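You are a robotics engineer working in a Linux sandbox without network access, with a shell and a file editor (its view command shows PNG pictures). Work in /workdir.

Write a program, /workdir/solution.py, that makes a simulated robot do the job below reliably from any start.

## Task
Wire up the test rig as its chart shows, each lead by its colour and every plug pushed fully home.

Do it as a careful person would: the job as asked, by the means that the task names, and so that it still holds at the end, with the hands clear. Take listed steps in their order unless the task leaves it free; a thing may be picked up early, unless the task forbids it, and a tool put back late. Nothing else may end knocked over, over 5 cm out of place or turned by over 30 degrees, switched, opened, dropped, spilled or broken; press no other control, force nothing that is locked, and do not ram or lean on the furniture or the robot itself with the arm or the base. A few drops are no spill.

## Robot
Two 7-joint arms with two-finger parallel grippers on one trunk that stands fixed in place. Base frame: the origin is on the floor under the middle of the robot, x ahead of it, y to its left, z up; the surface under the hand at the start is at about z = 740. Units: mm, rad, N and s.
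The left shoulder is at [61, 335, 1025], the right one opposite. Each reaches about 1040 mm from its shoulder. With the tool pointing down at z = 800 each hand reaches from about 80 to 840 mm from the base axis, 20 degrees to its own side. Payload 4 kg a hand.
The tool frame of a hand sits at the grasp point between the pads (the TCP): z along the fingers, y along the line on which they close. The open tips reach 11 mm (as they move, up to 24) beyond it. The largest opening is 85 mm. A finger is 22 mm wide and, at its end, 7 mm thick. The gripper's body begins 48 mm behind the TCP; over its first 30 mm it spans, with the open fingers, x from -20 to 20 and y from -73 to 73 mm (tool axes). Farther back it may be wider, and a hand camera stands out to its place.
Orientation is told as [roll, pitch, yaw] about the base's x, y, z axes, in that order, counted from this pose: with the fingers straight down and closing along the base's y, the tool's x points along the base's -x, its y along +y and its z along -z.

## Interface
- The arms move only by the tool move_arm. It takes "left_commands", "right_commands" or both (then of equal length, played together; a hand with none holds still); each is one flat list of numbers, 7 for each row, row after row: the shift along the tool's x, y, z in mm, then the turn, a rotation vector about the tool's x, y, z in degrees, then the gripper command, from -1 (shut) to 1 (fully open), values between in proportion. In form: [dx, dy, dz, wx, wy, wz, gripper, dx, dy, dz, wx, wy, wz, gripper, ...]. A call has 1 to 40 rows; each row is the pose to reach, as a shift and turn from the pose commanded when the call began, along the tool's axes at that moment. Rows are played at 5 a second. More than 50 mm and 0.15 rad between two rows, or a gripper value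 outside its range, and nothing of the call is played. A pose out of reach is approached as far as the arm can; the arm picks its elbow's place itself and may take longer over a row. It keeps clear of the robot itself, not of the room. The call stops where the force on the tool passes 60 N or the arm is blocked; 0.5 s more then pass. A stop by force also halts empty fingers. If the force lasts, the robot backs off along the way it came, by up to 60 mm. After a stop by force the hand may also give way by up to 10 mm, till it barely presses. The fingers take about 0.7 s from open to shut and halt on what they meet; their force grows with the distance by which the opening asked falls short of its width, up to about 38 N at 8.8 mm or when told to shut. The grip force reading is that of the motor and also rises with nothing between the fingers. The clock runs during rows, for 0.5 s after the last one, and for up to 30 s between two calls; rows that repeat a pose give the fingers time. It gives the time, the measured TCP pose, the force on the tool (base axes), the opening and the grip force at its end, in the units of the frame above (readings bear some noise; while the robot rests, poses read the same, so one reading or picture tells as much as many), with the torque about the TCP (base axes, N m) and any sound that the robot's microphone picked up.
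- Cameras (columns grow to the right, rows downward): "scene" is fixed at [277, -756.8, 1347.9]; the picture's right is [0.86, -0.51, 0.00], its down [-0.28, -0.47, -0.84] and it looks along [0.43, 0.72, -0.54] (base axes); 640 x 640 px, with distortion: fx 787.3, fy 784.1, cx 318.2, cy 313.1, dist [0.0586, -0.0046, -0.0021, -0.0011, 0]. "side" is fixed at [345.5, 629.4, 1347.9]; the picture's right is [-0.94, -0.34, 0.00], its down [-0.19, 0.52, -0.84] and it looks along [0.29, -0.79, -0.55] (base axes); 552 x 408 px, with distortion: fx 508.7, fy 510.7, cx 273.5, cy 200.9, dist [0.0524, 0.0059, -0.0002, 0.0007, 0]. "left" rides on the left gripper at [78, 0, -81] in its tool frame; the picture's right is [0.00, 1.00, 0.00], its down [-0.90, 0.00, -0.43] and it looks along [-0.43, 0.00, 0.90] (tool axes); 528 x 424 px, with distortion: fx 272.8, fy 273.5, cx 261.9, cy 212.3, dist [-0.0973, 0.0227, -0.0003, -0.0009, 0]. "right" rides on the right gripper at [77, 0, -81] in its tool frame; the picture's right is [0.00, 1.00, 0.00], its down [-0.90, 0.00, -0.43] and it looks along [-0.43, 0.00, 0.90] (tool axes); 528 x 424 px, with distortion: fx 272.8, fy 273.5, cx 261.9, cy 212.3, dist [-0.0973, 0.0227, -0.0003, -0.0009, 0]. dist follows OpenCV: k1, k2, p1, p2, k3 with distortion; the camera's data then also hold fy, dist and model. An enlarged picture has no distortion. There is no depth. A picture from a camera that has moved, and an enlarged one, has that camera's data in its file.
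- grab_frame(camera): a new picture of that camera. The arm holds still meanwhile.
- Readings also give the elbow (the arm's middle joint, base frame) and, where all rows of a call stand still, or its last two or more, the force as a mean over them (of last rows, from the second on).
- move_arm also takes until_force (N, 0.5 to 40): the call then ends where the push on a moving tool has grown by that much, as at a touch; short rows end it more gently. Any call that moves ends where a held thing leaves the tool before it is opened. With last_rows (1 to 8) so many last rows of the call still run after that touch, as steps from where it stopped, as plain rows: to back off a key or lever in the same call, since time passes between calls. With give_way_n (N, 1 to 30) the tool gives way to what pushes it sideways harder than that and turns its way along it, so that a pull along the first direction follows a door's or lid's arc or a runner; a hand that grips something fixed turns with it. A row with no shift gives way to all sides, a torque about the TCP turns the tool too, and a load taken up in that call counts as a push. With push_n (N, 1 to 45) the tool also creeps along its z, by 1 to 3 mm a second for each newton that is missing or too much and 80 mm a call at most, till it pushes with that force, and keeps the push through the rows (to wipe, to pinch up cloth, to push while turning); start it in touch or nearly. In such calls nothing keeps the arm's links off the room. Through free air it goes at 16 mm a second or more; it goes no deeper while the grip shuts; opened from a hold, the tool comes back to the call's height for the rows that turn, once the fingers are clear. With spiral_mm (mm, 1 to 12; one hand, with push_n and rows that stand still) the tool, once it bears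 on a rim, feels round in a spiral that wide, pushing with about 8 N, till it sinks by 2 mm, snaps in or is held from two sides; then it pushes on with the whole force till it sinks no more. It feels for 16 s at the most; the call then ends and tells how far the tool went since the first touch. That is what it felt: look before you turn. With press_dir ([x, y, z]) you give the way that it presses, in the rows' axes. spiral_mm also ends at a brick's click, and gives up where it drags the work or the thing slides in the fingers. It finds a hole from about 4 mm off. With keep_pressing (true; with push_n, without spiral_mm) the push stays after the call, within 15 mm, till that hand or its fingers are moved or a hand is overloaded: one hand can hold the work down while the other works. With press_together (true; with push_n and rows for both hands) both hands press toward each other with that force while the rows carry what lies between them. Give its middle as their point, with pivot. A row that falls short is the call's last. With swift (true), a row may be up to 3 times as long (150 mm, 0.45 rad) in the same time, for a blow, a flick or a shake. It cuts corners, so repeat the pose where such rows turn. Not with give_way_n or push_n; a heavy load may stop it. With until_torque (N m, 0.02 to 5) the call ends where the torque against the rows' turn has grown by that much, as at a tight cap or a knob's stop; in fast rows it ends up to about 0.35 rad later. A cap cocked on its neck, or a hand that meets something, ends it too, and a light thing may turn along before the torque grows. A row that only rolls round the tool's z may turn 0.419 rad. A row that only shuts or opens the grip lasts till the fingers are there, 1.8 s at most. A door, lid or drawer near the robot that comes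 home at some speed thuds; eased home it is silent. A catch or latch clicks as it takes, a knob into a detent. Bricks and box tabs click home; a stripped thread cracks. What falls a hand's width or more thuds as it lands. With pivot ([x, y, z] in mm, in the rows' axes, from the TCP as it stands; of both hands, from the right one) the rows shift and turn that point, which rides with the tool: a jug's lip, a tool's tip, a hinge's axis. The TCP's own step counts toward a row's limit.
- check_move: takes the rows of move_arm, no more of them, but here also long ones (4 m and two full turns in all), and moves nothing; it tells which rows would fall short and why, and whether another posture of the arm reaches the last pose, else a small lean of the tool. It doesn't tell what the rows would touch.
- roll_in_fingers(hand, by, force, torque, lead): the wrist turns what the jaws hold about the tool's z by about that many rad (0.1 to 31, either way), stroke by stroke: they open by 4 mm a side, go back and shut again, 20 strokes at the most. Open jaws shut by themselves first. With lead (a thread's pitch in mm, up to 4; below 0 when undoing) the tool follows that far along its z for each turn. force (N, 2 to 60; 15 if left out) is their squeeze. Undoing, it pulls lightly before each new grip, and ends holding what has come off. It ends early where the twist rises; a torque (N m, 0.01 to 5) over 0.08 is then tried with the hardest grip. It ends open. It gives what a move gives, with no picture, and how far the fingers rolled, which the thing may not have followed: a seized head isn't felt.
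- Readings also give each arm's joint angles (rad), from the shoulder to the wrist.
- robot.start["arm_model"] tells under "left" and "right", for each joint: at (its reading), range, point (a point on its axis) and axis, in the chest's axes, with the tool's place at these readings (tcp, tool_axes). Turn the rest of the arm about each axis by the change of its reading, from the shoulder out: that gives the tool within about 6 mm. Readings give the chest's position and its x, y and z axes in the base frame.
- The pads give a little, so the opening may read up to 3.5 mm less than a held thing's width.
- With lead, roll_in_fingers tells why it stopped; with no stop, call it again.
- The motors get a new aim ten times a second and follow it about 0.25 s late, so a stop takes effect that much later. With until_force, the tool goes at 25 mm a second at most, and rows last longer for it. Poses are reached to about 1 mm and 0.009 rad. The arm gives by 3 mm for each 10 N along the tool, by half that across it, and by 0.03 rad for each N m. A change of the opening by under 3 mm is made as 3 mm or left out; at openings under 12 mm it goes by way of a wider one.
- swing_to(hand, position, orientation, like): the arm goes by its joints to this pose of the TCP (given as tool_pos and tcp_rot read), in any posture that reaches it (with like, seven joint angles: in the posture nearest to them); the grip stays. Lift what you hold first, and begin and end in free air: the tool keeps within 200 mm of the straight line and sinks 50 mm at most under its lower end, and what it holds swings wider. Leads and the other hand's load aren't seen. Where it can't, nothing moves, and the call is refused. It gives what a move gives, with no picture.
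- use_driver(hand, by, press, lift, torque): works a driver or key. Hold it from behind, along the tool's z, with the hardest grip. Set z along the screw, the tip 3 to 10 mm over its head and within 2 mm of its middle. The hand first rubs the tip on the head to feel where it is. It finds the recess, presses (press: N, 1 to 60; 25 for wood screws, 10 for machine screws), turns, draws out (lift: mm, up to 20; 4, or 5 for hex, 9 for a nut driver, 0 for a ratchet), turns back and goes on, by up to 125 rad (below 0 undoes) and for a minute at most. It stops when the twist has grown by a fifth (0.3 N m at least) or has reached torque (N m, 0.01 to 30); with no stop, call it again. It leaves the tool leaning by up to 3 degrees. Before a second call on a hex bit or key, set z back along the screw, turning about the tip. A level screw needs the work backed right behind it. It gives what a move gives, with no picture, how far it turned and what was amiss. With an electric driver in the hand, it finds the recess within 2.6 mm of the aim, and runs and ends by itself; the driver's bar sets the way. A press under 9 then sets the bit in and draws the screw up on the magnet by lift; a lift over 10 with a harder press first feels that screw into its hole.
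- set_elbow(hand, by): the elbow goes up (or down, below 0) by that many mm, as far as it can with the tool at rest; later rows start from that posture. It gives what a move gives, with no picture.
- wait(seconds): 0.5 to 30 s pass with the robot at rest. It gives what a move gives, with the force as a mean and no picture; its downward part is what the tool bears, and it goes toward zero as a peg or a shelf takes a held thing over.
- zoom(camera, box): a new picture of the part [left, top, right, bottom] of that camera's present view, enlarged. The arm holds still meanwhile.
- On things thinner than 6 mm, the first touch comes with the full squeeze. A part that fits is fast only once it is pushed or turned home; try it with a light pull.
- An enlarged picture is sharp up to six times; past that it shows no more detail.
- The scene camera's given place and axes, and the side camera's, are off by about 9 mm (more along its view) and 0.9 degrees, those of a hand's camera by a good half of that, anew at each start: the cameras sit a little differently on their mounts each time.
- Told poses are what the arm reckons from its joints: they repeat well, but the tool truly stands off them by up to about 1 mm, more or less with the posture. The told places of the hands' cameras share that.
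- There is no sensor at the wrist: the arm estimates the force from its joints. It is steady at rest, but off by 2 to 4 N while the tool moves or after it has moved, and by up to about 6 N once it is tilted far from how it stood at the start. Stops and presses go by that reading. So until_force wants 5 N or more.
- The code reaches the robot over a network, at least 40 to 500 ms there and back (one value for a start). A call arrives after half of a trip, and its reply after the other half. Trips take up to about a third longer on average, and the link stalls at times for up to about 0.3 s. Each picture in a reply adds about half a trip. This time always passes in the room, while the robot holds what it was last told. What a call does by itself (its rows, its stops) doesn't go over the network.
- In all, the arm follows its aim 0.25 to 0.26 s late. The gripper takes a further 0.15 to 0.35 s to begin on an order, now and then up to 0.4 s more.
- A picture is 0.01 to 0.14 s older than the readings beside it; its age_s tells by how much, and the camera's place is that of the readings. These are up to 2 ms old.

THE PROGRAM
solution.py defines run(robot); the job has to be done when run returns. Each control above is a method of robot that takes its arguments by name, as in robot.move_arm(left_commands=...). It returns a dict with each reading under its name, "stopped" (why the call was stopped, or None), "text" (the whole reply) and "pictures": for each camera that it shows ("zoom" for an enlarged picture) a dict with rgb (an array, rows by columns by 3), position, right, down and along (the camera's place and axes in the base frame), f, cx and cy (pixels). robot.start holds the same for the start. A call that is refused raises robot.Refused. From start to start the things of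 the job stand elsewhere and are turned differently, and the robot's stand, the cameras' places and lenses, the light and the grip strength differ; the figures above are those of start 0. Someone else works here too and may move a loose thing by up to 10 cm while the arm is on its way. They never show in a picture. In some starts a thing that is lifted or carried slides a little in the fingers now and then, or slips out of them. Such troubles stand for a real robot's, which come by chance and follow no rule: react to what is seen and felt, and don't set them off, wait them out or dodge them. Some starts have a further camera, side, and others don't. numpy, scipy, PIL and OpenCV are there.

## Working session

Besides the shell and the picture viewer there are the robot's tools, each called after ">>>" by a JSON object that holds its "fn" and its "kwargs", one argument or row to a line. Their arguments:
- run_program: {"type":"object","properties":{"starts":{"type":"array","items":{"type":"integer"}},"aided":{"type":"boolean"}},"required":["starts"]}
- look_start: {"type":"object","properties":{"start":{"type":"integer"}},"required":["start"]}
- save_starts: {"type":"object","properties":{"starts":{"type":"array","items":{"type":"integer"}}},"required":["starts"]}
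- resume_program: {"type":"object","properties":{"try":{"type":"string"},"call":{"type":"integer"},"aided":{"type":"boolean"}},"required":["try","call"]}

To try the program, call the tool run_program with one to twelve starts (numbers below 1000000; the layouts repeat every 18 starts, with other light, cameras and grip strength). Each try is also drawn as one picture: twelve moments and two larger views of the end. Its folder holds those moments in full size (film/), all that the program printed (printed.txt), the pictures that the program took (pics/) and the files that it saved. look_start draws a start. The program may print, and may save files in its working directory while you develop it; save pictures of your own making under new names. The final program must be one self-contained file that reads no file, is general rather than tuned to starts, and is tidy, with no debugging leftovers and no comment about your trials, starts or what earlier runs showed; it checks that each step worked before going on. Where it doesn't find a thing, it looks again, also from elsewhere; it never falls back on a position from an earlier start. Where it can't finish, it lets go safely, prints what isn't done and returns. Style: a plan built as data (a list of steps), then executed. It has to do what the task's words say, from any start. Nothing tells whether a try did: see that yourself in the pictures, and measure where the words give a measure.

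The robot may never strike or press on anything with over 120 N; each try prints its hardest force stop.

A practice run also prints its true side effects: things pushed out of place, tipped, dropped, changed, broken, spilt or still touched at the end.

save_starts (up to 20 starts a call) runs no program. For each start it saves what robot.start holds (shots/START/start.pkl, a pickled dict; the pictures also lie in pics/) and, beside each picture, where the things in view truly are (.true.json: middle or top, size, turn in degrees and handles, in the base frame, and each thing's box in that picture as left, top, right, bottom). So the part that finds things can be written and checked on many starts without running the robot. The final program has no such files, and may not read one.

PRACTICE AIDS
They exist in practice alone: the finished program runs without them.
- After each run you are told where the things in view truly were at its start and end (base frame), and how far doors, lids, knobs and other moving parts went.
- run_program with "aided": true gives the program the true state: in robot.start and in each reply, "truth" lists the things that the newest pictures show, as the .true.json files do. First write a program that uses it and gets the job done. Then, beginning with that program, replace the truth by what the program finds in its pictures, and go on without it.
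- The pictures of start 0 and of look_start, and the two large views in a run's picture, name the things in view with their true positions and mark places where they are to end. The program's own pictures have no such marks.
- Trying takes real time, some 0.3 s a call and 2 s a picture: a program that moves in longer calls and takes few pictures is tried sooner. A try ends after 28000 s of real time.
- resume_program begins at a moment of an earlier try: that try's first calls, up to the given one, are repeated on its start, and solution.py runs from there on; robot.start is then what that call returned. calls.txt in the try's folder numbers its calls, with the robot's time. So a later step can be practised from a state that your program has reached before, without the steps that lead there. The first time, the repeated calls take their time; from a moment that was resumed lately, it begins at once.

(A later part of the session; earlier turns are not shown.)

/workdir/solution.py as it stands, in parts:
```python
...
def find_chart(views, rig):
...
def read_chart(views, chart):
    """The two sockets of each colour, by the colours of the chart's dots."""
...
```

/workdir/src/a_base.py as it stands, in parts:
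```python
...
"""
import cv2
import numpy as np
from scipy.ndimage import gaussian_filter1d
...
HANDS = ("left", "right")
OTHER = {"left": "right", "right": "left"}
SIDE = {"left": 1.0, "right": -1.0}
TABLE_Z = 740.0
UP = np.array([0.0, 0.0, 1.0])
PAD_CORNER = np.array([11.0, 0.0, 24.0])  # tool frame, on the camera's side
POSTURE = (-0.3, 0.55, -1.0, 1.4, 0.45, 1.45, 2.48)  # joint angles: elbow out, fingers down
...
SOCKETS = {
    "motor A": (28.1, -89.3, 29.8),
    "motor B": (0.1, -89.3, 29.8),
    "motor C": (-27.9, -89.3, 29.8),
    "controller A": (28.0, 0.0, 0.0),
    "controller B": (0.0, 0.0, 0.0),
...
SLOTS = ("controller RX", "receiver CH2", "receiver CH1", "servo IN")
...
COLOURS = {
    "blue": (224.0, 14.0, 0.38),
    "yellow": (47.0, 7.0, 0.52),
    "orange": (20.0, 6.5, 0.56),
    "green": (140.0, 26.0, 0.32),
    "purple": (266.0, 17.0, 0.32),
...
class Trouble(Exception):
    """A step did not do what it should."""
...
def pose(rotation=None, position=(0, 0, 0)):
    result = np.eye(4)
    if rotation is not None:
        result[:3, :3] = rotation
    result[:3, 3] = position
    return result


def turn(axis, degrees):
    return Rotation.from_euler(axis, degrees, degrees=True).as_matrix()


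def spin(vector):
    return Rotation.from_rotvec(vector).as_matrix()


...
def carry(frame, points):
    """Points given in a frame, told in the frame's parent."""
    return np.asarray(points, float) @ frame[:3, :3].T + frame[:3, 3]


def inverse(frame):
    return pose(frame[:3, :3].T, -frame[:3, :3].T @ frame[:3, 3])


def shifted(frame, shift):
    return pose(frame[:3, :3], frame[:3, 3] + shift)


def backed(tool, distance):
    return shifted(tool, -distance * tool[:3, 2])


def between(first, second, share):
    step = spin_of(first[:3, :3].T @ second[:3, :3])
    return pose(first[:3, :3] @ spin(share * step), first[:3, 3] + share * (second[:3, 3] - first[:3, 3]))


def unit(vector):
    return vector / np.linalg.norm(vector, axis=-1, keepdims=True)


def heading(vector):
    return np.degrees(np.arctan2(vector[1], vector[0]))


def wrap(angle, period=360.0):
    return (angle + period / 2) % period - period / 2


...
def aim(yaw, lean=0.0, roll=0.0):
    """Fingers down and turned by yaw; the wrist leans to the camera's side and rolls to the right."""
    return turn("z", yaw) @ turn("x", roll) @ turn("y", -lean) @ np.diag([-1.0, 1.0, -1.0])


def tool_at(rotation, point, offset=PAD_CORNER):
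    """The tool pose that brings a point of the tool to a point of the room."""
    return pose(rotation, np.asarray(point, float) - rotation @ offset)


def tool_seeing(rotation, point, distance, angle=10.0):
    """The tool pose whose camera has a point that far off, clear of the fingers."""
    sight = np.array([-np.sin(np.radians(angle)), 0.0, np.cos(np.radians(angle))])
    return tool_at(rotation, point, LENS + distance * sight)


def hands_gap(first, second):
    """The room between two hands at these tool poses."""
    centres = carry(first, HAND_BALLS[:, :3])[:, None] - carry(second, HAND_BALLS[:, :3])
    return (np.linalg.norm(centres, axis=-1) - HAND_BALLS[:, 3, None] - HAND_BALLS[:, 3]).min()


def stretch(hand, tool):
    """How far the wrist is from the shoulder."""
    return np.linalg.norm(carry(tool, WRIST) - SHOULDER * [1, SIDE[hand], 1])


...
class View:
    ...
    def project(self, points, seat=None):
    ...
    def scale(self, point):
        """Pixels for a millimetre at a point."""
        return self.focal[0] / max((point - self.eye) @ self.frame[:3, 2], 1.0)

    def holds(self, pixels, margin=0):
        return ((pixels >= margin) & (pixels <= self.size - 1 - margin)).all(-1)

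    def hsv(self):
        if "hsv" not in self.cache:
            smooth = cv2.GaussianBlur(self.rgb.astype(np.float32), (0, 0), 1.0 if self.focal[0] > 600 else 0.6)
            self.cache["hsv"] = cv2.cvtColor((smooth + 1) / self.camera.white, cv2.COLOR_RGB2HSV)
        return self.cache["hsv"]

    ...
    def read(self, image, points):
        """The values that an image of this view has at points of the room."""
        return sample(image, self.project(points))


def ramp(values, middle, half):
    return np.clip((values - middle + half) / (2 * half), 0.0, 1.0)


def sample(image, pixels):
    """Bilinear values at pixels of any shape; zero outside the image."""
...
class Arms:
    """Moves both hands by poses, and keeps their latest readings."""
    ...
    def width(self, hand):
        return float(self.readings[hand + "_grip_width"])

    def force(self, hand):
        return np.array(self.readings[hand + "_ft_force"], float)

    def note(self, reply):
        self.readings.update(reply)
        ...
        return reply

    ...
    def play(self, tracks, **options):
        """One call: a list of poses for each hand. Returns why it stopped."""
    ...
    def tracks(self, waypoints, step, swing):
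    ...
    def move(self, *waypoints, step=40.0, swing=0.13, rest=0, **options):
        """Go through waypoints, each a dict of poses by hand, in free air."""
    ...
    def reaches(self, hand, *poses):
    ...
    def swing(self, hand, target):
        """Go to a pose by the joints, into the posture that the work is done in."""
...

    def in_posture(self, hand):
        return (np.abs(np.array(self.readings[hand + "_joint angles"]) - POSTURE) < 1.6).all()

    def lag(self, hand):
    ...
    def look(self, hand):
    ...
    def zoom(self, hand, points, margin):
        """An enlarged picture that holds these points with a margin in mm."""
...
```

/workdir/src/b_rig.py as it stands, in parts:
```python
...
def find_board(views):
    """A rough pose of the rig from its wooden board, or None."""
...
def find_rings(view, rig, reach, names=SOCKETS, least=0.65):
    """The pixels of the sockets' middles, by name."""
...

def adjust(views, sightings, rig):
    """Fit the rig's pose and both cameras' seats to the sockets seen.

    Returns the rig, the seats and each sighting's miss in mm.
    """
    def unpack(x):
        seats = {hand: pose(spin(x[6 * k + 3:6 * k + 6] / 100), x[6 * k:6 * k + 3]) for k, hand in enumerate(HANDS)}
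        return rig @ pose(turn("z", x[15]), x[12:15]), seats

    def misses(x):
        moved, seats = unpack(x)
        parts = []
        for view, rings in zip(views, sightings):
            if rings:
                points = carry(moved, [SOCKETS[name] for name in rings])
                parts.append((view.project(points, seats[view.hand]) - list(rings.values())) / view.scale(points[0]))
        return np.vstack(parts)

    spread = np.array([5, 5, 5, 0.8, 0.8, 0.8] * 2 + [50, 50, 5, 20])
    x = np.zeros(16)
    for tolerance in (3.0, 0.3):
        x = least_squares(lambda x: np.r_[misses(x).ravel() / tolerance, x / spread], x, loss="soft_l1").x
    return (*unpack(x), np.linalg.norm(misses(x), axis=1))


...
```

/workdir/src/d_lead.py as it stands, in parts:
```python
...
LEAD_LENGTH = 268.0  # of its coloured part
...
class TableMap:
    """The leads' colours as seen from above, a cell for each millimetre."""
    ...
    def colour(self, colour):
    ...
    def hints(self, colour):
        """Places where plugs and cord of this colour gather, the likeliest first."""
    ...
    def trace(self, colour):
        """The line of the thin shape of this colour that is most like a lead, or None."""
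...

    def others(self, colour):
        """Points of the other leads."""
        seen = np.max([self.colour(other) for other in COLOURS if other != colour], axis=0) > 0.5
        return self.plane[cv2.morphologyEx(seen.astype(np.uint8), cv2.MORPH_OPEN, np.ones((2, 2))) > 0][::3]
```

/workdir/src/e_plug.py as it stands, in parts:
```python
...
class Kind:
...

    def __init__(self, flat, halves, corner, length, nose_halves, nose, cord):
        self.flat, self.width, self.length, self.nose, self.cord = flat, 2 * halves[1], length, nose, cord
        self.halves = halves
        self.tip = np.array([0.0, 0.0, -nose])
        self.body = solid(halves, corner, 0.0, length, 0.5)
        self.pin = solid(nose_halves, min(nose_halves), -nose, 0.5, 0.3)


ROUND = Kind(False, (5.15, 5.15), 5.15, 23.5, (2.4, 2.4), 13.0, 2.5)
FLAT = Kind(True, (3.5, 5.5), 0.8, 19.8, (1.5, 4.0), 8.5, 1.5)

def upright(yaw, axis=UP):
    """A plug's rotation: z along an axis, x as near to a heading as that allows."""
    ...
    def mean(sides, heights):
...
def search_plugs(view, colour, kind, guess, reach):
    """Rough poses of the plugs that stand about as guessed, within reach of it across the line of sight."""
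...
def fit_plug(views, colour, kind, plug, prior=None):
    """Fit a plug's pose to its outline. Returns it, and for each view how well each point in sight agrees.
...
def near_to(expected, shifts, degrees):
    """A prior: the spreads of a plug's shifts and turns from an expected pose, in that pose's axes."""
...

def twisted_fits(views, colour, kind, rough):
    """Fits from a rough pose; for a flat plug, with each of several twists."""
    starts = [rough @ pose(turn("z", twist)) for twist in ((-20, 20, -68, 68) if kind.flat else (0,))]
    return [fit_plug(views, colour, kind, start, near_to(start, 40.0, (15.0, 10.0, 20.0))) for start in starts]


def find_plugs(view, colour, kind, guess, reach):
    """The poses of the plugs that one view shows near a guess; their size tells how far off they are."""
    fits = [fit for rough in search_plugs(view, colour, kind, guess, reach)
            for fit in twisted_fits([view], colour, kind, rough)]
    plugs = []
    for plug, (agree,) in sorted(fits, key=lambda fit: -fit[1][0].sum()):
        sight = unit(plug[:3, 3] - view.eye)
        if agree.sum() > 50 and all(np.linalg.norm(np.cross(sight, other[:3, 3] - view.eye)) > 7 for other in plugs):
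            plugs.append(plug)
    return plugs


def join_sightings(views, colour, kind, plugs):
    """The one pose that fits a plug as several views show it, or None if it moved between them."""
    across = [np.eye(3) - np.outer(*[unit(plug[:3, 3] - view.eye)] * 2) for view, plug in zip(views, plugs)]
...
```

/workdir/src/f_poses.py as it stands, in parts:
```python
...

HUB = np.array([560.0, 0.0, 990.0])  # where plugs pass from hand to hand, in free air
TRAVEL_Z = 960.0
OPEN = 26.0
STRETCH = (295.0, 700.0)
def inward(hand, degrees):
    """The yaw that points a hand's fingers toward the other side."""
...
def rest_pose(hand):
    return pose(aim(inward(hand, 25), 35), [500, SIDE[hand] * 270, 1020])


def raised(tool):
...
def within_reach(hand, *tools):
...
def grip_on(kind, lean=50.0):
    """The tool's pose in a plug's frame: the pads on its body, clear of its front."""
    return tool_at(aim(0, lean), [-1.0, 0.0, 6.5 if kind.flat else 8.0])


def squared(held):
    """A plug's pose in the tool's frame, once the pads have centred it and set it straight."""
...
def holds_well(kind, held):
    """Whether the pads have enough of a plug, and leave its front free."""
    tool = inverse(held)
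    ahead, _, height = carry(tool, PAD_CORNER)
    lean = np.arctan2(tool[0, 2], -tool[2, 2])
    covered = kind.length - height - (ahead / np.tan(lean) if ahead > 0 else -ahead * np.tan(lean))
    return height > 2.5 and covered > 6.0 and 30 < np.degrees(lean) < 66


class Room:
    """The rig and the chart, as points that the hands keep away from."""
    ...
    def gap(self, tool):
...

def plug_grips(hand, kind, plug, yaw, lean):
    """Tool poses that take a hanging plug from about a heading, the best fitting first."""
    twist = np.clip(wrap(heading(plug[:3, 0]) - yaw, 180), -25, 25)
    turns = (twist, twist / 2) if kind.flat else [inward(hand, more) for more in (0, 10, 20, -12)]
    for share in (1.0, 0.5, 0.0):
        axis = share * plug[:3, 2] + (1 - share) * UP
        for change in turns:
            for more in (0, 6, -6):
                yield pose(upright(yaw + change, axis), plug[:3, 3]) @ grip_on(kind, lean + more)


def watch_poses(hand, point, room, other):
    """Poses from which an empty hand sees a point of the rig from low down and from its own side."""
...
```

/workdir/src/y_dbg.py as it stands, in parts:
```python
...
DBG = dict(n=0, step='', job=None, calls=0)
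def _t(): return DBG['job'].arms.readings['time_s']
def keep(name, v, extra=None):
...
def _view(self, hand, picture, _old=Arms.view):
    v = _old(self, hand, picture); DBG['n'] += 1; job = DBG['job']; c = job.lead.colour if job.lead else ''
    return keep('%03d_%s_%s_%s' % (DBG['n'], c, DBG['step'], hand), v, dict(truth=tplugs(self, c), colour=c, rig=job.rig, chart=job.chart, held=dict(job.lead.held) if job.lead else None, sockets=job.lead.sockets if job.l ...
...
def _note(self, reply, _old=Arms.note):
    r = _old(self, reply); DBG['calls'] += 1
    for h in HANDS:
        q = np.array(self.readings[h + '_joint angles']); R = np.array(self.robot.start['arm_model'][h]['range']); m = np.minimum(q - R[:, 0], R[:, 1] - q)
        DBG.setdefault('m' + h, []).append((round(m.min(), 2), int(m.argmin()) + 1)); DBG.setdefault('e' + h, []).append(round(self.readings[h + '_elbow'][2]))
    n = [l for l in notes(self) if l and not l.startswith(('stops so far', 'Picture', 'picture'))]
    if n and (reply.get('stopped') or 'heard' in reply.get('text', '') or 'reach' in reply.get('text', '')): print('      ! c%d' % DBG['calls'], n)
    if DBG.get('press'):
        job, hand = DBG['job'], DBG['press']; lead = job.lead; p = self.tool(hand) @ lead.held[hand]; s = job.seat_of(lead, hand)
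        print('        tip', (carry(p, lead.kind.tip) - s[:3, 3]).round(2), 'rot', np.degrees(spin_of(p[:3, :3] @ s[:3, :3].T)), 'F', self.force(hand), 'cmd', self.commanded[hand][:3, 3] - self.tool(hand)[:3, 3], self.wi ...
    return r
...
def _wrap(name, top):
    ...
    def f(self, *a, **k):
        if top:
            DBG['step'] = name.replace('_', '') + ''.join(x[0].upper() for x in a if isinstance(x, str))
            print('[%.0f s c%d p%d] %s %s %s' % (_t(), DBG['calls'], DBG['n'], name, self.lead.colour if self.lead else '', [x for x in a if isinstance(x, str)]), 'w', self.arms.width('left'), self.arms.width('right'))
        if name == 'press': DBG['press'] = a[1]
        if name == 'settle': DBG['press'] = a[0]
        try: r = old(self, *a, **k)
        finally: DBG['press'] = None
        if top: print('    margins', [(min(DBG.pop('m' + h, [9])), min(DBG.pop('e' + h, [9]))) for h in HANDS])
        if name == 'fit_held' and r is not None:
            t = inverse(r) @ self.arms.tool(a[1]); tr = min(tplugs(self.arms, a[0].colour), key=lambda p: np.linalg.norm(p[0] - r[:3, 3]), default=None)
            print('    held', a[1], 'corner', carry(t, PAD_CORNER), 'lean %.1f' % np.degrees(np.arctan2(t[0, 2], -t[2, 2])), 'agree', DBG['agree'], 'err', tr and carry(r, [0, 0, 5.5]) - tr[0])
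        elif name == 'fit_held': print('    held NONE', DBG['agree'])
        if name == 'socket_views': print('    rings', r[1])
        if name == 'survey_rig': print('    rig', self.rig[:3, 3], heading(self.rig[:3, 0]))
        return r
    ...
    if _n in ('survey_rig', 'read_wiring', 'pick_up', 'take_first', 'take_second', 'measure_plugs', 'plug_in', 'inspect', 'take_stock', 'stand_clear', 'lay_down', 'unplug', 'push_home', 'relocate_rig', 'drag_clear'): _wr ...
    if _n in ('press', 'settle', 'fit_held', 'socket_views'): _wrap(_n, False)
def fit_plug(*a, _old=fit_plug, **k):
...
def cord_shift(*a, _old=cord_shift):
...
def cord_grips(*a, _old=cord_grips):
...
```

```bash
cd /workdir/src && python3 - <<'E'
def sub(f, a, b, n=1):
    s=open(f).read(); assert s.count(a)>=1, (f,a); open(f,'w').write(s.replace(a,b) if n==0 else s.replace(a,b,n))
s=open('e_plug.py').read()
i=s.index('def twisted_fits')
s=s[:i]+'''def find_plugs(view, colour, kind, guess, reach):
    """The poses of the plugs that one view shows near a guess; their size tells how far off they are."""
    starts = [rough @ pose(turn("z", twist)) for rough in search_plugs(view, colour, kind, guess, reach)
              for twist in ((-20, 20, -68, 68) if kind.flat else (0,))]
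    fits = [fit_plug([view], colour, kind, start, near_to(start, 40.0, (15.0, 10.0, 20.0))) for start in starts]
    plugs = []
    for plug, (agree,) in sorted(fits, key=lambda fit: -fit[1][0].sum()):
        sight = unit(plug[:3, 3] - view.eye)
        if agree.sum() > 50 and all(np.linalg.norm(np.cross(sight, other[:3, 3] - view.eye)) > 7 for other in plugs):
            plugs.append(plug)
    return plugs


'''
open('e_plug.py','w').write(s)

sub('a_base.py','import cv2\n','from collections import Counter\n\nimport cv2\n')
sub('a_base.py','''def between(first''','''def about(point, yaw):
    """A turn about the upright line through a point."""
    return pose(turn("z", yaw), point - turn("z", yaw) @ point)


def between(first''')
sub('a_base.py','''    def in_posture(self, hand):
        return (np.abs(np.array(self.readings[hand + "_joint angles"]) - POSTURE) < 1.6).all()
''','''    def joints(self, hand):
        return np.array(self.readings[hand + "_joint angles"])

    def in_posture(self, hand):
        return (np.abs(self.joints(hand) - self.posture[hand]) < 1.6).all()

    def cramped(self, hand):
        """Whether a joint of the wrist is at its end."""
        low, high = np.array(self.robot.start["arm_model"][hand]["range"]).T
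        return np.minimum(self.joints(hand) - low, high - self.joints(hand))[4:].min() < 0.05

    def lower_elbow(self, hand):
        self.note(self.robot.set_elbow(hand=hand, by=-120))
        self.commanded[hand] = self.tool(hand)
''')
sub('a_base.py','self.posture[hand]','POSTURE')

# lead map: a clear spot
sub('d_lead.py','''    def others(self, colour):''','''    def clear_spot(self, wanted):
        """The place near a wanted one that has the most bare table around it."""
        bare = np.max([sample(ramp(-view.hsv()[..., 1], -0.25, 0.05) * ramp(view.hsv()[..., 2], 0.45, 0.1), pixels)
                       for view, pixels in zip(self.views, self.pixels)], axis=0) > 0.5
        bare &= np.max([self.colour(colour) for colour in COLOURS], axis=0) < 0.5
        room = np.minimum(cv2.distanceTransform(bare.astype(np.uint8), cv2.DIST_L2, 3), 90)
        worth = room - 0.35 * np.linalg.norm((self.plane - wanted) * [2, 1, 0], axis=-1)
        return self.plane[np.unravel_index(worth.argmax(), worth.shape)]

    def others(self, colour):''')

sub('f_poses.py','HUB = np.array([560.0, 0.0, 990.0])','HUB = np.array([540.0, 0.0, 1030.0])')
sub('f_poses.py','pose(aim(inward(hand, 25), 35), [500, SIDE[hand] * 270, 1020])','pose(aim(inward(hand, 12), 22), [500, SIDE[hand] * 260, 1020])')
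sub('f_poses.py','[-1.0, 0.0, 6.5 if kind.flat else 8.0]','[0.5, 0.0, 6.5 if kind.flat else 7.5]')
sub('f_poses.py','30 < np.degrees(lean) < 66','30 < np.degrees(lean) < 62')
sub('f_poses.py','''def plug_grips(hand, kind, plug, yaw, lean):''','''def twist_of(hand, plug, yaw):
    """How far a flat plug is turned inward from a heading."""
    return inward(hand, wrap(heading(plug[:3, 0]) - yaw, 180))


def plug_grips(hand, kind, plug, yaw, lean):''')
sub('f_poses.py','''    twist = np.clip(wrap(heading(plug[:3, 0]) - yaw, 180), -25, 25)
    turns = (twist, twist / 2) if kind.flat else [inward(hand, more) for more in (0, 10, 20, -12)]
''','''    twist = np.clip(twist_of(hand, plug, yaw), -30, 60 - inward(hand, yaw))
    turns = [inward(hand, more) for more in ((twist, twist / 2) if kind.flat else (0, 10, 20, -12))]
''')
E
cat > g_job.py <<'E'
# --------------------------------------------------------------------------
# The steps of the job
# --------------------------------------------------------------------------

class Lead:
    """A lead, its two sockets by the hand that serves each, and how far it has come."""

    def __init__(self, colour, ends):
        self.colour = colour
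        self.kind = FLAT if ends[0] in SLOTS else ROUND
        self.sockets = dict(zip(HANDS, sorted(ends, key=lambda name: -SOCKETS[name][1])))
        self.seen_at = None  # where it last lay
        self.by_cord = None  # the hand that holds its cord
        self.held = {}  # by hand: the plug's pose in the tool's frame
        self.home = set()  # the hands whose plugs are fully in
        self.loose = set()  # the hands whose plugs stand in their sockets, but not fully in
        self.afresh = False  # whether it is to be put down and taken anew

    def in_hand(self):
        return bool(self.held or self.by_cord)


class Job:
    def __init__(self, robot):
        self.arms = Arms(robot)
        self.rig = self.chart = self.table = None
        self.leads = []
        self.step = None  # the step under way
        self.failures = Counter()  # by step
        self.upset = False  # whether a step has just failed
        self.surveyed = self.inspected = self.clear = False

    @property
    def retry(self):
        """How often the step under way has failed."""
        return self.failures[self.step]

    def socket(self, name):
        return self.rig @ pose(None, SOCKETS[name])

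    def free_sockets(self):
        taken = [lead.sockets[hand] for lead in self.leads for hand in lead.home | lead.loose]
        return [name for name in SOCKETS if name not in taken]

    def room(self):
        return Room(self.rig, self.chart, any(lead.home for lead in self.leads))

    def travel(self, goals, **options):
        """Take hands to poses by a way that is high over the table and keeps them apart."""
        arms = self.arms
        rise = {hand: raised(arms.commanded[hand]) for hand in goals}
        over = {hand: raised(goal) for hand, goal in goals.items()}
        apart = {hand: shifted(rise[hand], [-20, SIDE[hand] * 70, 0]) for hand in goals}
        routes = [[rise, over, goals], [apart, over, goals]]
        routes += [[rise, {hand: over[hand]}, over, goals] for hand in goals]
        arms.move(*max(routes, key=lambda route: min(arms.gap(*route), 15.0)), step=45, **options)

    def stand_clear(self):
        self.travel({hand: rest_pose(hand) for hand in HANDS})
        self.clear = True

    # ---- looking around

    def overview(self, shift=(0, 0, 0), lean=5):
        goals = {hand: pose(aim(0, lean), np.array([520, SIDE[hand] * 190, 1040]) + np.multiply(shift, [1, SIDE[hand], 1]))
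                 for hand in HANDS}
        for hand in HANDS:
            if self.rig is None and not self.arms.in_posture(hand):
                self.arms.swing(hand, shifted(goals[hand], [-60, SIDE[hand] * 60, 0]))
        self.travel(goals, rest=1)
        return [self.arms.look(hand) for hand in HANDS]

    def survey_rig(self):
        """Find the board, then measure the sockets from several sides with both cameras."""
        for shift in ((0, 0, 0), (70, -40, 30), (-40, 60, 40)):
            self.wide = self.overview(shift)
            rig = find_board(self.wide)
            if rig is not None:
                break
        else:
            raise Trouble("the rig is not in sight")
        spots = {"left": carry(rig, [0, 165, 0]), "right": carry(rig, [0, -95, 10])}
        points = carry(rig, list(SOCKETS.values()))
        points, yaw, views = {"left": points[3:], "right": points[:7]}, heading(rig[:3, 0]), []
        for turns, lean, far in (((30, 25), 8, 250), ((-25, -30), 8, 250), ((-35, 35), 38, 230), ((0, 0), 38, 250)):
            far += 15 * self.retry + 40 * (self.rig is not None)
            self.arms.move({hand: tool_seeing(aim(yaw + change, lean), spots[hand], far)
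                            for hand, change in zip(HANDS, turns)}, step=45, rest=1)
            views += [self.arms.zoom(hand, points[hand], 22) for hand in HANDS]
        self.rig = fit_rig(views, rig, self.free_sockets(), calibrate=self.rig is None)
        self.surveyed = True

    def read_wiring(self):
        place = np.array([-80, 20, 240]) + self.retry * np.array([12, -10, -8])
        self.arms.move({hand: pose(aim(0, 46), carry(self.rig, place + [0, SIDE[hand] * 140, 0])) for hand in HANDS},
                       step=45, rest=1)
        views = [self.arms.look(hand) for hand in HANDS]
        self.chart = find_chart(views, self.rig)
        leads = [Lead(colour, ends) for colour, ends in read_chart(views, self.chart).items()]
        self.leads = sorted(leads, key=lambda lead: (
            lead.kind.flat, SOCKETS[lead.sockets["right"]][1], -SOCKETS[lead.sockets["right"]][0]))
        self.map_table(self.wide + views)
        for lead in self.leads:
            print("%s: %s to %s" % (lead.colour, lead.sockets["right"], lead.sockets["left"]))

    def map_table(self, views):
        self.table = TableMap(views, self.rig, self.chart, (640, -30), (340, 520))

    def look_at_lead(self, lead, place):
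        """Look closely, and again if only a part shows. Returns the lead's line and the map, or None."""
        for _ in range(3):
            hand = "left" if place[1] > self.rig[1, 3] + 20 else "right"
            aims = [tool_seeing(aim(0, lean), place, 250) for lean in (10, 22, 34, 0)]
            tool = next((tool for tool in aims if within_reach(hand, tool)), None)
            if tool is None:
                return None
            self.arms.opening.update({hand: 24.0, OTHER[hand]: OPEN})
            self.travel({hand: tool, OTHER[hand]: rest_pose(OTHER[hand])}, rest=1)
            view = self.arms.zoom(hand, place, 140)
            table = TableMap([view], self.rig, self.chart, place[:2], (220, 220))
            line = table.trace(lead.colour)
            if line is None:
                return None
            if 0.85 < len(line) / LEAD_LENGTH < 1.3 and view.holds(view.project(line), 10).all():
                return line, table
            place = line.mean(0)
        return None

    def find_lead(self, lead):
        for shift in (None, (0, 0, 0), (60, 110, 0)):
            if shift is not None:
                self.map_table(self.overview(shift))
            places = [lead.seen_at] if shift is None and lead.seen_at is not None else self.table.hints(lead.colour)
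            for place in places:
                found = self.look_at_lead(lead, place)
                if found:
                    lead.seen_at = found[0].mean(0)
                    return found
        raise Trouble("the %s lead is not in sight" % lead.colour)

    # ---- getting a plug into each hand

    def pick_up(self, lead):
        """Pinch the cord at its bend and lift it, so that both plugs hang free."""
        arms = self.arms
        line, table = self.find_lead(lead)
        hand = table.views[0].hand
        grips = [tool for _, tool in cord_grips(line, table.others(lead.colour), self.room())
                 if within_reach(hand, tool)]
        down = next((tool for tool in grips[:8] if arms.reaches(hand, shifted(tool, 55 * UP), tool)), None)
        if down is None:
            raise Trouble("the %s lead lies where it can't be gripped" % lead.colour)
        spot = carry(down, PAD_CORNER)
        arms.move({hand: shifted(down, 55 * UP)}, rest=1)
        shift = cord_shift(arms.zoom(hand, spot, 50), lead.colour, line[np.linalg.norm(line - spot, axis=1) < 45])
        if shift is None:
            raise Trouble("the %s lead is no longer where it was" % lead.colour)
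        down = shifted(down, shift)
        arms.move({hand: shifted(down, 14 * UP)}, step=25)
        arms.play(arms.tracks([{hand: shifted(down, 3 * UP)}, {hand: shifted(down, -5 * UP)}], 2, 0.1), until_force=5)
        if carry(arms.tool(hand), PAD_CORNER)[2] > TABLE_Z + 3.5:
            raise Trouble("the fingers met something over the table")
        if abs(arms.grip(hand, 0) - lead.kind.pinched) > 2.0:
            raise Trouble("the fingers did not get the %s cord" % lead.colour)
        lead.by_cord = hand
        to_plugs = unit((line[0] + line[-1]) / 2 - spot) * [1, 1, 0]
        start = arms.commanded[hand]
        lifted = shifted(start, 80 * to_plugs + 250 * UP)
        arms.move({hand: shifted(start, 50 * to_plugs + 100 * UP)}, {hand: lifted}, step=30)
        arms.move({hand: shifted(between(lifted, self.hang_pose(lead), 0.4), 60 * UP)})

    def hang_pose(self, lead):
        hand = lead.by_cord
        yaw = inward(hand, 40)
        return tool_at(aim(yaw, 30, inward(hand, 20)), HUB + turn("z", yaw) @ [-15, 0, 124 if lead.kind.flat else 132])

    def spot_plug(self, lead, hand, guess, lean, choose):
        """Look for a hanging plug near a guess, from several places if need be."""
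        for back, aside, reach in ((75, 0, 60), (110, 35, 100), (110, -25, 100)):
            tool = backed(guess @ pose(None, [0, SIDE[hand] * aside, 0]) @ grip_on(lead.kind, lean), back)
            self.arms.move({hand: tool}, rest=1)
            view = self.arms.zoom(hand, carry(guess, [0, 0, 8]), reach)
            plug = choose(find_plugs(view, lead.colour, lead.kind, guess, reach))
            if plug is not None:
                return plug
        raise Trouble("no %s plug hangs in sight" % lead.colour)

    def face_plug(self, hand, plug, yaw):
        """Turn the other hand till the flat plug that hangs from it shows its broad side. Returns its pose then."""
        twist, holder = twist_of(hand, plug, yaw), OTHER[hand]
        swivel = about(plug[:3, 3], inward(hand, min(-twist % 180, 110)))
        self.arms.move({hand: backed(self.arms.commanded[hand], 30)}, {holder: swivel @ self.arms.commanded[holder]},
                       step=25, rest=8)
        return swivel @ plug

    def take(self, lead, hand, guess, lean, choose):
        """Close in on a hanging plug, looking again till it hangs still in front of the fingers, and grip it."""
        arms, kind, yaw = self.arms, lead.kind, heading(guess[:3, 0])
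        plug, moved, faced = self.spot_plug(lead, hand, guess, lean, choose), np.inf, False
        for _ in range(8):
            if kind.flat and abs(twist_of(hand, plug, yaw)) > 38 and not faced:
                plug, moved, faced = self.face_plug(hand, plug, yaw), np.inf, True
            grip = next((tool for tool in plug_grips(hand, kind, plug, yaw, lean)
                         if hands_gap(tool, arms.commanded[OTHER[hand]]) > 4
                         and stretch(hand, backed(tool, 40)) > STRETCH[0]), None)
            if grip is None:
                raise Trouble("the %s plug hangs where it can't be taken" % lead.colour)
            off = inverse(grip) @ arms.commanded[hand]
            aside = np.linalg.norm(off[:2, 3])
            if aside < 5.0 and moved < 3.0:
                break
            arms.move(*[{hand: backed(grip, back)} for back in ((70, 40) if aside > 20 else (40,))], step=25, rest=1)
            view = arms.zoom(hand, carry(plug, [0, 0, 6]), 32)
            again = min(find_plugs(view, lead.colour, kind, pose(upright(heading(-grip[:3, 0]), plug[:3, 2]), plug[:3, 3]), 25),
                        default=None, key=lambda found: np.linalg.norm(found[:3, 3] - plug[:3, 3]))
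            if again is None:
                plug, moved = self.spot_plug(lead, hand, guess, lean, choose), np.inf
            else:
                plug, moved = again, np.linalg.norm(np.cross(again[:3, 3] - plug[:3, 3], unit(plug[:3, 3] - view.eye)))
        else:
            raise Trouble("the %s plug does not come to rest" % lead.colour)
        arms.move({hand: backed(grip, 20)}, {hand: grip}, step=12, rest=1)
        if abs(arms.grip(hand, 0) - kind.width) > 1.3:
            self.let_go(hand)
            raise Trouble("the fingers did not get the %s plug" % lead.colour)
        lead.held[hand] = squared(inverse(arms.tool(hand)) @ plug)

    def let_go(self, hand, opening=OPEN):
        self.arms.grip(hand, opening)
        self.arms.move({hand: backed(self.arms.commanded[hand], 45)}, step=15)

    def take_first(self, lead):
        """The free hand takes the plug that hangs farther from the hand that holds the cord."""
        holder, hand = lead.by_cord, OTHER[lead.by_cord]
        guess, far = pose(upright(inward(hand, 45)), HUB), turn("z", inward(holder, 45))[:, 0]
        self.arms.opening[hand] = OPEN
        self.arms.move({holder: self.hang_pose(lead), hand: backed(guess @ grip_on(lead.kind), 75)}, rest=6)
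        self.take(lead, hand, guess, 50, lambda plugs: max(plugs, key=lambda plug: plug[:3, 3] @ far, default=None))
        lead.by_cord = None
        self.let_go(holder)

    def take_second(self, lead):
        """The other plug now hangs from the first: below it if the cord is thin, beside it if it is stiff."""
        arms, (holder,) = self.arms, lead.held
        hand = OTHER[holder]
        if lead.kind.flat:
            hold = tool_at(aim(0, 4, inward(holder, 20)), HUB + [0, SIDE[holder] * 20, 75])
            guess, lean = pose(upright(inward(hand, 17)), HUB + [12, 0, -108]), 49
        else:
            hold = pose(upright(inward(holder, 45)), HUB) @ inverse(lead.held[holder])
            toward = -turn("z", inward(hand, 45))[:, 0]
            guess, lean = pose(upright(inward(hand, 52), UP + 0.22 * toward), HUB + 45 * toward - 58 * UP), 45
        arms.opening[hand] = OPEN
        near = backed(guess @ grip_on(lead.kind, lean), 75)
        aside = shifted(arms.commanded[hand], [-40, SIDE[hand] * 110, -40]) if arms.gap({hand: near}) < 10 else near
        arms.move({hand: aside}, {holder: hold, hand: near}, rest=4)
        corner = carry(hold, PAD_CORNER)
        self.take(lead, hand, guess, lean, lambda plugs: min(
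            (plug for plug in plugs if np.linalg.norm(plug[:3, 3] - corner) > 28),
            key=lambda plug: plug[2, 3], default=None))

    def grips_plug(self, lead, hand):
        return abs(self.arms.width(hand) - lead.kind.width) < 1.8

    def fit_held(self, lead, hand, views, shifts, degrees):
        """The pose in the room of the plug in a hand, or None if the views do not agree on one."""
        if not all(self.grips_plug(lead, holder) for holder in lead.held):
            raise Trouble("a %s plug has slipped from the fingers" % lead.colour)
        expected = self.arms.tool(hand) @ squared(lead.held[hand])
        prior, fits = near_to(expected, shifts, degrees), []
        for ahead, up, tilt in ((0, 0, 0), (0, -5, 0), (4, 0, -12), (-4, 0, 12), (0, 5, 0), (5, -4, 0), (-5, -4, 0)):
            fits.append(fit_plug(views, lead.colour, lead.kind, expected @ pose(turn("y", tilt), [ahead, 0, up]), prior))
            if all(agree.sum() > max(25, 0.6 * len(agree)) for agree in fits[-1][1]):
                break
        plug, agreement = max(fits, key=lambda fit: sum(np.sqrt(agree.sum()) for agree in fit[1]))
        return plug if all(agree.sum() > max(12, 0.3 * len(agree)) for agree in agreement) else None

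    def measure_plugs(self, lead):
        """Hold the plugs side by side, and see with both cameras how each sits in its fingers."""
        arms = self.arms
        places = {hand: pose(upright(inward(hand, 42)), HUB + [0, SIDE[hand] * 55, -15]) for hand in HANDS}
        arms.move({hand: places[hand] @ inverse(lead.held[hand]) for hand in HANDS}, step=30, rest=1)
        for hand in HANDS:
            views = [arms.zoom(eye, carry(places[hand], [0, 0, 5]), 26) for eye in HANDS]
            plug = self.fit_held(lead, hand, views, (8, 0.7, 8), (1.5, 15, 2))
            if plug is None or not holds_well(lead.kind, inverse(arms.tool(hand)) @ plug):
                del lead.held[hand]
                self.let_go(hand)
                raise Trouble("the %s plug sits badly in the %s hand" % (lead.colour, hand))
            lead.held[hand] = inverse(arms.tool(hand)) @ plug

    # ---- plugging in

    def seat_of(self, lead, hand):
        """The pose of a hand's plug when it is home."""
        yaw = 0 if lead.kind.flat else inward(hand, 30 if hand == "right" else 25)
        return self.socket(lead.sockets[hand]) @ pose(turn("z", yaw))

    def over_socket(self, lead, hand, height):
        """The tool pose that has the plug's tip at a height over its socket."""
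        return shifted(self.seat_of(lead, hand), UP * (height + lead.kind.nose)) @ inverse(lead.held[hand])

    def socket_views(self, name):
        """A view from each hand, each shifted so that the socket lies just where it is seen."""
        point, views, rings = self.socket(name)[:3, 3], [], 0
        for hand in HANDS:
            view = self.arms.zoom(hand, point + 16 * UP, 27)
            for pixel in find_rings(view, self.rig, 3.0, [name]).values():
                view.centre, rings = view.centre + pixel - view.project(point), rings + 1
            views.append(view)
        return views, rings

    def check_rig(self, lead):
        """Make sure that the rig has not been moved."""
        points = [self.socket(name)[:3, 3] for name in lead.sockets.values()]
        if not any(find_rings(self.arms.zoom(hand, points, 25), self.rig, 3.0, self.free_sockets()) for hand in HANDS):
            self.surveyed = False
            raise Trouble("the rig is no longer where it was")

    def bring_over(self, lead, hand):
        """Bring a plug over its socket, and the other hand to where it sees that from the side."""
        arms, other = self.arms, OTHER[hand]
        hover, socket = self.over_socket(lead, hand, 6), self.socket(lead.sockets[hand])
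        if other in lead.held:
            beside = socket @ pose(turn("z", inward(other, 33 + 8 * (self.retry % 2))),
                                   [-40, 135, 60] if lead.kind.flat else [-20, 105, 55])
            watch = beside @ inverse(lead.held[other])
            arms.move({hand: shifted(hover, [-30, 0, 100]), other: shifted(watch, [-30, 0, 70])}, step=35, rest=1)
            self.check_rig(lead)
            arms.move({hand: shifted(hover, 25 * UP), other: shifted(watch, 10 * UP)}, step=35)
        else:
            choices = watch_poses(other, socket[:3, 3], self.room(), hover)
            away = shifted(arms.commanded[other], [-30, SIDE[other] * 40, 30])
            watch = next((tool for tool in choices[2 * self.retry:] + choices if arms.reaches(other, away, tool)), None)
            if watch is None:
                raise Trouble("there is no place from which to see %s" % lead.sockets[hand])
            arms.move({other: away}, {hand: shifted(hover, 40 * UP), other: watch}, step=35)
        arms.move({hand: hover, other: watch}, step=15, rest=1)

    def settle(self, hand, target, point):
        """Correct a hand's pose till a point of its tool is where it should be."""
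        arms = self.arms
        for _ in range(4):
            error = target @ inverse(arms.tool(hand))
            if np.linalg.norm((carry(target, point) - carry(arms.tool(hand), point))[:2]) < 0.3:
                return
            arms.play({hand: [error @ arms.commanded[hand]] * 2})

    def press(self, lead, hand):
        """Push a plug straight down, step by step, and ease off. Returns whether it snapped home."""
        arms, tip = self.arms, carry(lead.held[hand], lead.kind.tip)
        start, asked, idle = arms.tool(hand), arms.commanded[hand], arms.force(hand)[2]
        level, arms.heard = self.socket(lead.sockets[hand])[2, 3], ""
        for _ in range(24):
            tool = arms.tool(hand)
            depth, push = level - carry(tool, tip)[2], arms.force(hand)[2] - idle
            if "snap" in arms.heard or push > (11 if depth < 2.5 else 36) or depth > lead.kind.nose + 2.5:
                break
            goal = shifted(start, UP * (carry(tool, tip)[2] - carry(start, tip)[2] - 3.0))
            if arms.play({hand: [between(arms.commanded[hand], goal @ inverse(tool) @ arms.commanded[hand], 0.8)]}):
                break
        arms.play({hand: [shifted(asked, UP * (arms.tool(hand)[2, 3] - start[2, 3]))] * 2})
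        return "snap" in arms.heard

    def plug_in(self, lead, hand):
        """Line the plug up with its socket by sight, press it home and let go."""
        arms, name = self.arms, lead.sockets[hand]
        self.bring_over(lead, hand)
        for _ in range(5):
            views, rings = self.socket_views(name)
            plug = self.fit_held(lead, hand, views, (3, 1.5, 3), (1.5, 5, 2))
            if plug is None or not rings:
                raise Trouble("the %s plug and %s can't be seen together" % (lead.colour, name))
            lead.held[hand] = inverse(arms.tool(hand)) @ plug
            if np.linalg.norm((inverse(self.over_socket(lead, hand, 6)) @ arms.tool(hand))[:3, 3]) < 3.5:
                low = self.over_socket(lead, hand, 1.5)
                arms.move({hand: low}, rest=1)
                self.settle(hand, low, carry(lead.held[hand], lead.kind.tip))
                if self.press(lead, hand):
                    del lead.held[hand]
                    lead.home.add(hand)
                    return self.let_go(hand, lead.kind.width + 6.5)
            arms.move({hand: self.over_socket(lead, hand, 6)}, step=8, rest=1)
        raise Trouble("the %s plug does not go into %s" % (lead.colour, name))

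    def standing(self, lead, hand, views):
        """How high a plug stands out of its socket, or None if the views show none there."""
        seat = self.seat_of(lead, hand)
        fits = [fit_plug(views, lead.colour, lead.kind, shifted(seat, height * UP), near_to(seat, (1, 1, 20), (3, 3, 3)))
                for height in (0, 4)]
        plug, agreement = max(fits, key=lambda fit: sum(agree.sum() for agree in fit[1]))
        return plug[2, 3] - seat[2, 3] if max(agree.sum() for agree in agreement) > 30 else None

    def inspect(self):
        """Look at every plug that was pushed in, from both sides; a doubtful one again from elsewhere."""
        doubts = {(lead, hand): [] for lead in self.leads for hand in lead.home}
        for yaw, lean in ((35, 32), (15, 40), (45, 15)):
            if not doubts:
                break
            self.travel({hand: tool_seeing(aim(inward(hand, yaw), lean), carry(self.rig, [-10, 40 + SIDE[hand] * 75, 10]),
                                           340, 22) for hand in HANDS}, rest=1)
            for kind in {lead.kind for lead, _ in doubts}:
                ends = [(lead, hand) for lead, hand in doubts if lead.kind is kind]
                points = [self.socket(lead.sockets[hand])[:3, 3] + 10 * UP for lead, hand in ends]
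                views = [self.arms.zoom(hand, points, 22) for hand in HANDS]
                for lead, hand in ends:
                    height = self.standing(lead, hand, views)
                    if height is not None and height < 1.3:
                        del doubts[lead, hand]
                    elif height is not None:
                        doubts[lead, hand].append("high")
                    elif any(find_rings(view, self.rig, 3.0, [lead.sockets[hand]], 0.8) for view in views):
                        doubts[lead, hand].append("empty")
        for (lead, hand), findings in doubts.items():
            if len(findings) > 1:
                lead.home.discard(hand)
                lead.loose |= {hand} if "high" in findings else set()
            else:
                print("the %s plug snapped into %s, but can't be seen there" % (lead.colour, lead.sockets[hand]))
        if any(len(findings) > 1 for findings in doubts.values()):
            raise Trouble("not every plug is home")
        self.inspected = True

    # ---- after a setback

    def take_stock(self):
        """Find out what the hands still hold, and move them out of whatever they touch."""
        arms, holders = self.arms, set()
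        self.upset = False
        arms.commanded = {hand: arms.tool(hand) for hand in HANDS}
        for lead in self.leads:
            for hand in [hand for hand in lead.held if not self.grips_plug(lead, hand)]:
                del lead.held[hand]
                if not lead.held and not lead.home:
                    lead.by_cord, lead.afresh = hand, True
            lead.afresh |= bool(lead.by_cord) and arms.width(lead.by_cord) < 0.15
            holders |= {lead.by_cord, *lead.held}
        for hand in HANDS:
            low = arms.commanded[hand][2, 3] < TABLE_Z + 125
            if hand in holders and low:
                arms.move({hand: shifted(arms.commanded[hand], 25 * UP)}, step=10)
            elif hand not in holders and (low or arms.opening[hand] < 15):
                self.let_go(hand)
            if arms.cramped(hand):
                arms.lower_elbow(hand)

    def lay_down(self, lead):
        """Put down what the hands hold of a lead: on a bare part of the table, unless one end is plugged in."""
        arms, lead.afresh = self.arms, False
        for hand in list(lead.held)[0 if lead.home else 1:]:
            del lead.held[hand]
            self.let_go(hand)
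        if not lead.in_hand():
            return
        hand = lead.by_cord or next(iter(lead.held))
        spot = self.table.clear_spot([self.rig[0, 3] - 190, SIDE[hand] * 130, TABLE_Z])
        low, along = tool_at(aim(0, 15), spot + [0, SIDE[hand] * 50, 22]), np.array([0, -SIDE[hand], 0])
        self.travel({OTHER[hand]: rest_pose(OTHER[hand])})
        arms.move({hand: shifted(arms.commanded[hand], UP * max(0, 1130 - arms.commanded[hand][2, 3]))},
                  {hand: shifted(low, 100 * along + 330 * UP)}, {hand: shifted(low, 100 * along + 170 * UP)}, step=35)
        arms.move({hand: shifted(low, 50 * along + 70 * UP)}, {hand: low}, step=20)
        lead.held, lead.by_cord, lead.seen_at = {}, None, spot
        self.let_go(hand)

    def unplug(self, lead, hand):
        """Draw a plug out of its socket again."""
        arms, held = self.arms, inverse(grip_on(lead.kind))
        grip = shifted(self.seat_of(lead, hand), 2 * UP * (hand in lead.loose)) @ inverse(held)
        arms.opening[hand] = lead.kind.width + 7.5
        self.travel({hand: backed(grip, 60), OTHER[hand]: rest_pose(OTHER[hand])})
        arms.move({hand: backed(grip, 20)}, {hand: grip}, step=10, rest=1)
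        self.settle(hand, grip, held[:3, 3])
        arms.grip(hand, 0)
        lead.home.discard(hand)
        lead.loose.discard(hand)
        if not self.grips_plug(lead, hand):
            raise Trouble("there is no %s plug in %s" % (lead.colour, lead.sockets[hand]))
        lead.held[hand] = held
        arms.move({hand: shifted(arms.commanded[hand], 24 * UP)}, step=3)
        if not lead.home:
            arms.move({hand: shifted(arms.commanded[hand], [-30, 0, 190])}, step=25)


E
cat > h_plan.py <<'E'
# --------------------------------------------------------------------------
# The plan: a list of steps, each an action with its arguments
# --------------------------------------------------------------------------

PATIENCE = 3  # failures of one step, after which its lead is taken anew
GIVE_UP = 12  # failures with one lead


def failures(job, lead):
    return sum(count for step, count in job.failures.items() if lead in step)


def steps_for(job, lead):
    """The steps that are left for a lead."""
    if lead.in_hand() and (lead.afresh or not job.surveyed or failures(job, lead) >= GIVE_UP):
        return [(Job.lay_down, lead)]
    if len(lead.home) == 2 or not job.surveyed or failures(job, lead) >= GIVE_UP:
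        return []
    if lead.home and lead.held:
        return [(Job.plug_in, lead, *lead.held)]
    if lead.home and lead.loose:
        return [(Job.unplug, lead, *lead.loose), (Job.plug_in, lead, *lead.loose)]
    if lead.held:
        steps = [(Job.take_second, lead)] * (len(lead.held) < 2)
    elif lead.home or lead.loose:
        steps = [(Job.unplug, lead, max(lead.home | lead.loose)), (Job.take_second, lead)]
    else:
        steps = [(Job.pick_up, lead)] * (not lead.by_cord) + [(Job.take_first, lead), (Job.take_second, lead)]
    return steps + [(Job.measure_plugs, lead), (Job.plug_in, lead, "right"), (Job.plug_in, lead, "left")]


def make_plan(job):
    """All steps that are left, as far as they can be told now."""
    if job.upset and job.failures[Job.take_stock,] < GIVE_UP:
        return [(Job.take_stock,)]
    plan = []
    for lead in sorted(job.leads, key=lambda lead: not lead.in_hand()):
        steps = steps_for(job, lead)
        if (Job.lay_down, lead) in steps:
            return steps
        plan += steps
    if not job.surveyed:
        plan = [(Job.survey_rig,)] + [(Job.read_wiring,)] * (not job.leads)
    elif not job.leads:
        plan = [(Job.read_wiring,)]
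    elif plan or not job.inspected:
        plan += [(Job.inspect,)]
    plan = plan or [(Job.stand_clear,)] * (not job.clear)
    return [step for step in plan if len(step) > 1 or job.failures[step] <= PATIENCE]


def execute(job, plan):
    for job.step in plan:
        action, *arguments = job.step
        action(job, *arguments)


def run(robot):
    job = Job(robot)
    while (plan := make_plan(job)) and sum(job.failures.values()) < 5 * GIVE_UP:
        try:
            execute(job, plan)
        except (Trouble, robot.Refused, ValueError, IndexError, cv2.error) as trouble:
            print("setback:", trouble)
            job.failures[job.step] += 1
            job.upset = True
            if len(job.step) > 1 and job.retry % PATIENCE == 0:
                job.step[1].afresh = job.step[1].in_hand()
    missing = ["%s lead at %s" % (lead.colour, lead.sockets[hand])
               for lead in job.leads for hand in HANDS if hand not in lead.home]
    if missing or not job.leads:
        print("not done:", ", ".join(missing) or "the rig and its chart were not made out")
    else:
        print("done: all leads are plugged in as the chart shows")
E
python3 - <<'E'
def sub(f, a, b, n=1):
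    s=open(f).read(); assert s.count(a)>=1, (f,a); open(f,'w').write(s.replace(a,b) if n==0 else s.replace(a,b,n))
sub('e_plug.py','nose_halves, nose, cord):','nose_halves, nose, cord, pinched):')
sub('e_plug.py','        self.halves = halves\n','        self.halves, self.pinched = halves, pinched\n')
sub('e_plug.py','13.0, 2.5)','13.0, 2.5, 3.5)')
sub('e_plug.py','8.5, 1.5)','8.5, 1.5, 1.0)')
s=open('b_rig.py').read(); i=s.index('def adjust')
s=s[:i]+'''def adjust(views, sightings, rig, calibrate):
    """Fit the rig's pose, and if asked both cameras' seats, to the sockets seen.

    Returns the rig, the seats and each sighting's miss in mm.
    """
    def unpack(x):
        seats = {hand: pose(spin(x[6 * k + 3:6 * k + 6] / 100), x[6 * k:6 * k + 3]) for k, hand in enumerate(HANDS)}
        return rig @ pose(turn("z", x[15]), x[12:15]), seats if calibrate else {v.hand: v.camera.seat for v in views}

    def misses(x):
        moved, seats = unpack(x)
        parts = []
        for view, rings in zip(views, sightings):
            if rings:
                points = carry(moved, [SOCKETS[name] for name in rings])
                parts.append((view.project(points, seats[view.hand]) - list(rings.values())) / view.scale(points[0]))
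        return np.vstack(parts)

    spread = np.array([5, 5, 5, 0.8, 0.8, 0.8] * 2 + [50, 50, 5, 20])
    x = np.zeros(16)
    for tolerance in (3.0, 0.3):
        x = least_squares(lambda x: np.r_[misses(x).ravel() / tolerance, x / spread], x, loss="soft_l1").x
    return (*unpack(x), np.linalg.norm(misses(x), axis=1))


def fit_rig(views, rig, names, calibrate):
    """The rig's exact pose, from these sockets. If asked, sets the cameras' seats on the way."""
    for reach in (16.0, 6.0, 3.0):
        sightings = [find_rings(view, rig, reach, names) for view in views]
        good = Counter(view.hand for view, rings in zip(views, sightings) if len(rings) >= min(len(names), 3))
        if (min if calibrate else max)(good[hand] for hand in HANDS) < 2:
            raise Trouble("the cameras see too few sockets")
        rig, seats, misses = adjust(views, sightings, rig, calibrate)
        for view in views:
            view.camera.seat = seats[view.hand]
    if np.median(misses) > 0.6 or len(misses) < 0.3 * len(names) * len(views):
        raise Trouble("the sockets seen do not fit the rig")
    return rig


'''
open('b_rig.py','w').write(s)
s=open('y_dbg.py').read()
s=s.replace("job.lead","_L()").replace("self.lead","_L()")
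s=s.replace("def _t():","def _L():\n    st = DBG['job'].step\n    return st[1] if st and len(st) > 1 else None\ndef _t():")
s=s.replace("if DBG.get('press'):\n        job, hand","if DBG.get('press') and DBG['press'] in _L().held:\n        job, hand")
s=s.replace("print('        tip', ","DBG.setdefault('log', []).append(('        tip', ").replace("self.tool(hand)[:3, 3], self.width(hand))","self.tool(hand)[:3, 3], self.width(hand)))")
s=s.replace("        if top: print('    margins'","        if name == 'press':\n            log = DBG.pop('log', [])\n            for l in (log if not r else [log[max(0, len(log) - 3)], log[-1]]): print(*l)\n            print('    pressed', r, len(log))\n        if name == 'standing': print('    standing', a[0].colour, a[1], r if r is None else round(r, 1), DBG['agree'])\n        if name == 'face_plug': print('    FACE twist', twist_of(*a))\n        if top: print('    margins'")
s=s.replace("('press', 'settle', 'fit_held', 'socket_views')","('press', 'settle', 'fit_held', 'socket_views', 'standing', 'face_plug')")
s=s.replace("round(m.min(), 2)","float(round(m.min(), 2))")
s+='''
def execute(job, plan, _old=execute):
    try: _old(job, plan)
    except (ValueError, IndexError, cv2.error): traceback.print_exc(file=__import__('sys').stdout); raise
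    except Exception as e: DBG.setdefault('setbacks', []).append('%.0fs %s: %s' % (_t(), DBG['step'], str(e)[:90])); raise
def run(robot, _old=run):
    _old(robot)
    print(('.' * 150 + '\\n') * 9); print('SETBACKS', *DBG.get('setbacks', []), sep='\\n  '); print('HOME', [len(l.home) for l in DBG['job'].leads])
'''
s=s.replace("print(('.' * 150 + '\\n') * 9); ","print((' ' * 150 + '\\n') * 14); ")
open('y_dbg.py','w').write(s)
E
cd /workdir && dev/build.sh y_dbg.py && python3 -c "import solution" && python3 -m pyflakes solution.py 2>&1 | head; cat dev/t_rig.py | head -30
```

```text
python3.13: No module named pyflakes
from load import *
for d in sorted(glob.glob('/workdir/runs/009_*')):
    cams={}; w=[load(f,cams) for f in sorted(glob.glob(d+'/w_*.pkl'))]; vs=[load(f,cams) for f in sorted(glob.glob(d+'/s?_*.pkl'))]
    rig=fit_rig(vs,find_board(w)); S=[find_rings(v,rig,3.0) for v in vs]
    _,seats,m=adjust(vs,S,rig); print(d,[len(s) for s in S],np.percentile(m,[50,90,100]),[(seats[h][:3,3],np.degrees(spin_of(seats[h][:3,:3]))) for h in HANDS])
    out=[]
    for n in SOCKETS:
        o=[(v,s[n]) for v,s in zip(vs,S) if n in s]
        x=least_squares(lambda x:np.concatenate([(v.project(carry(rig,x))-p)/v.scale(carry(rig,x)) for v,p in o]),SOCKETS[n]).x
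        out.append(x-SOCKETS[n])
    print(np.array(out).T)
```

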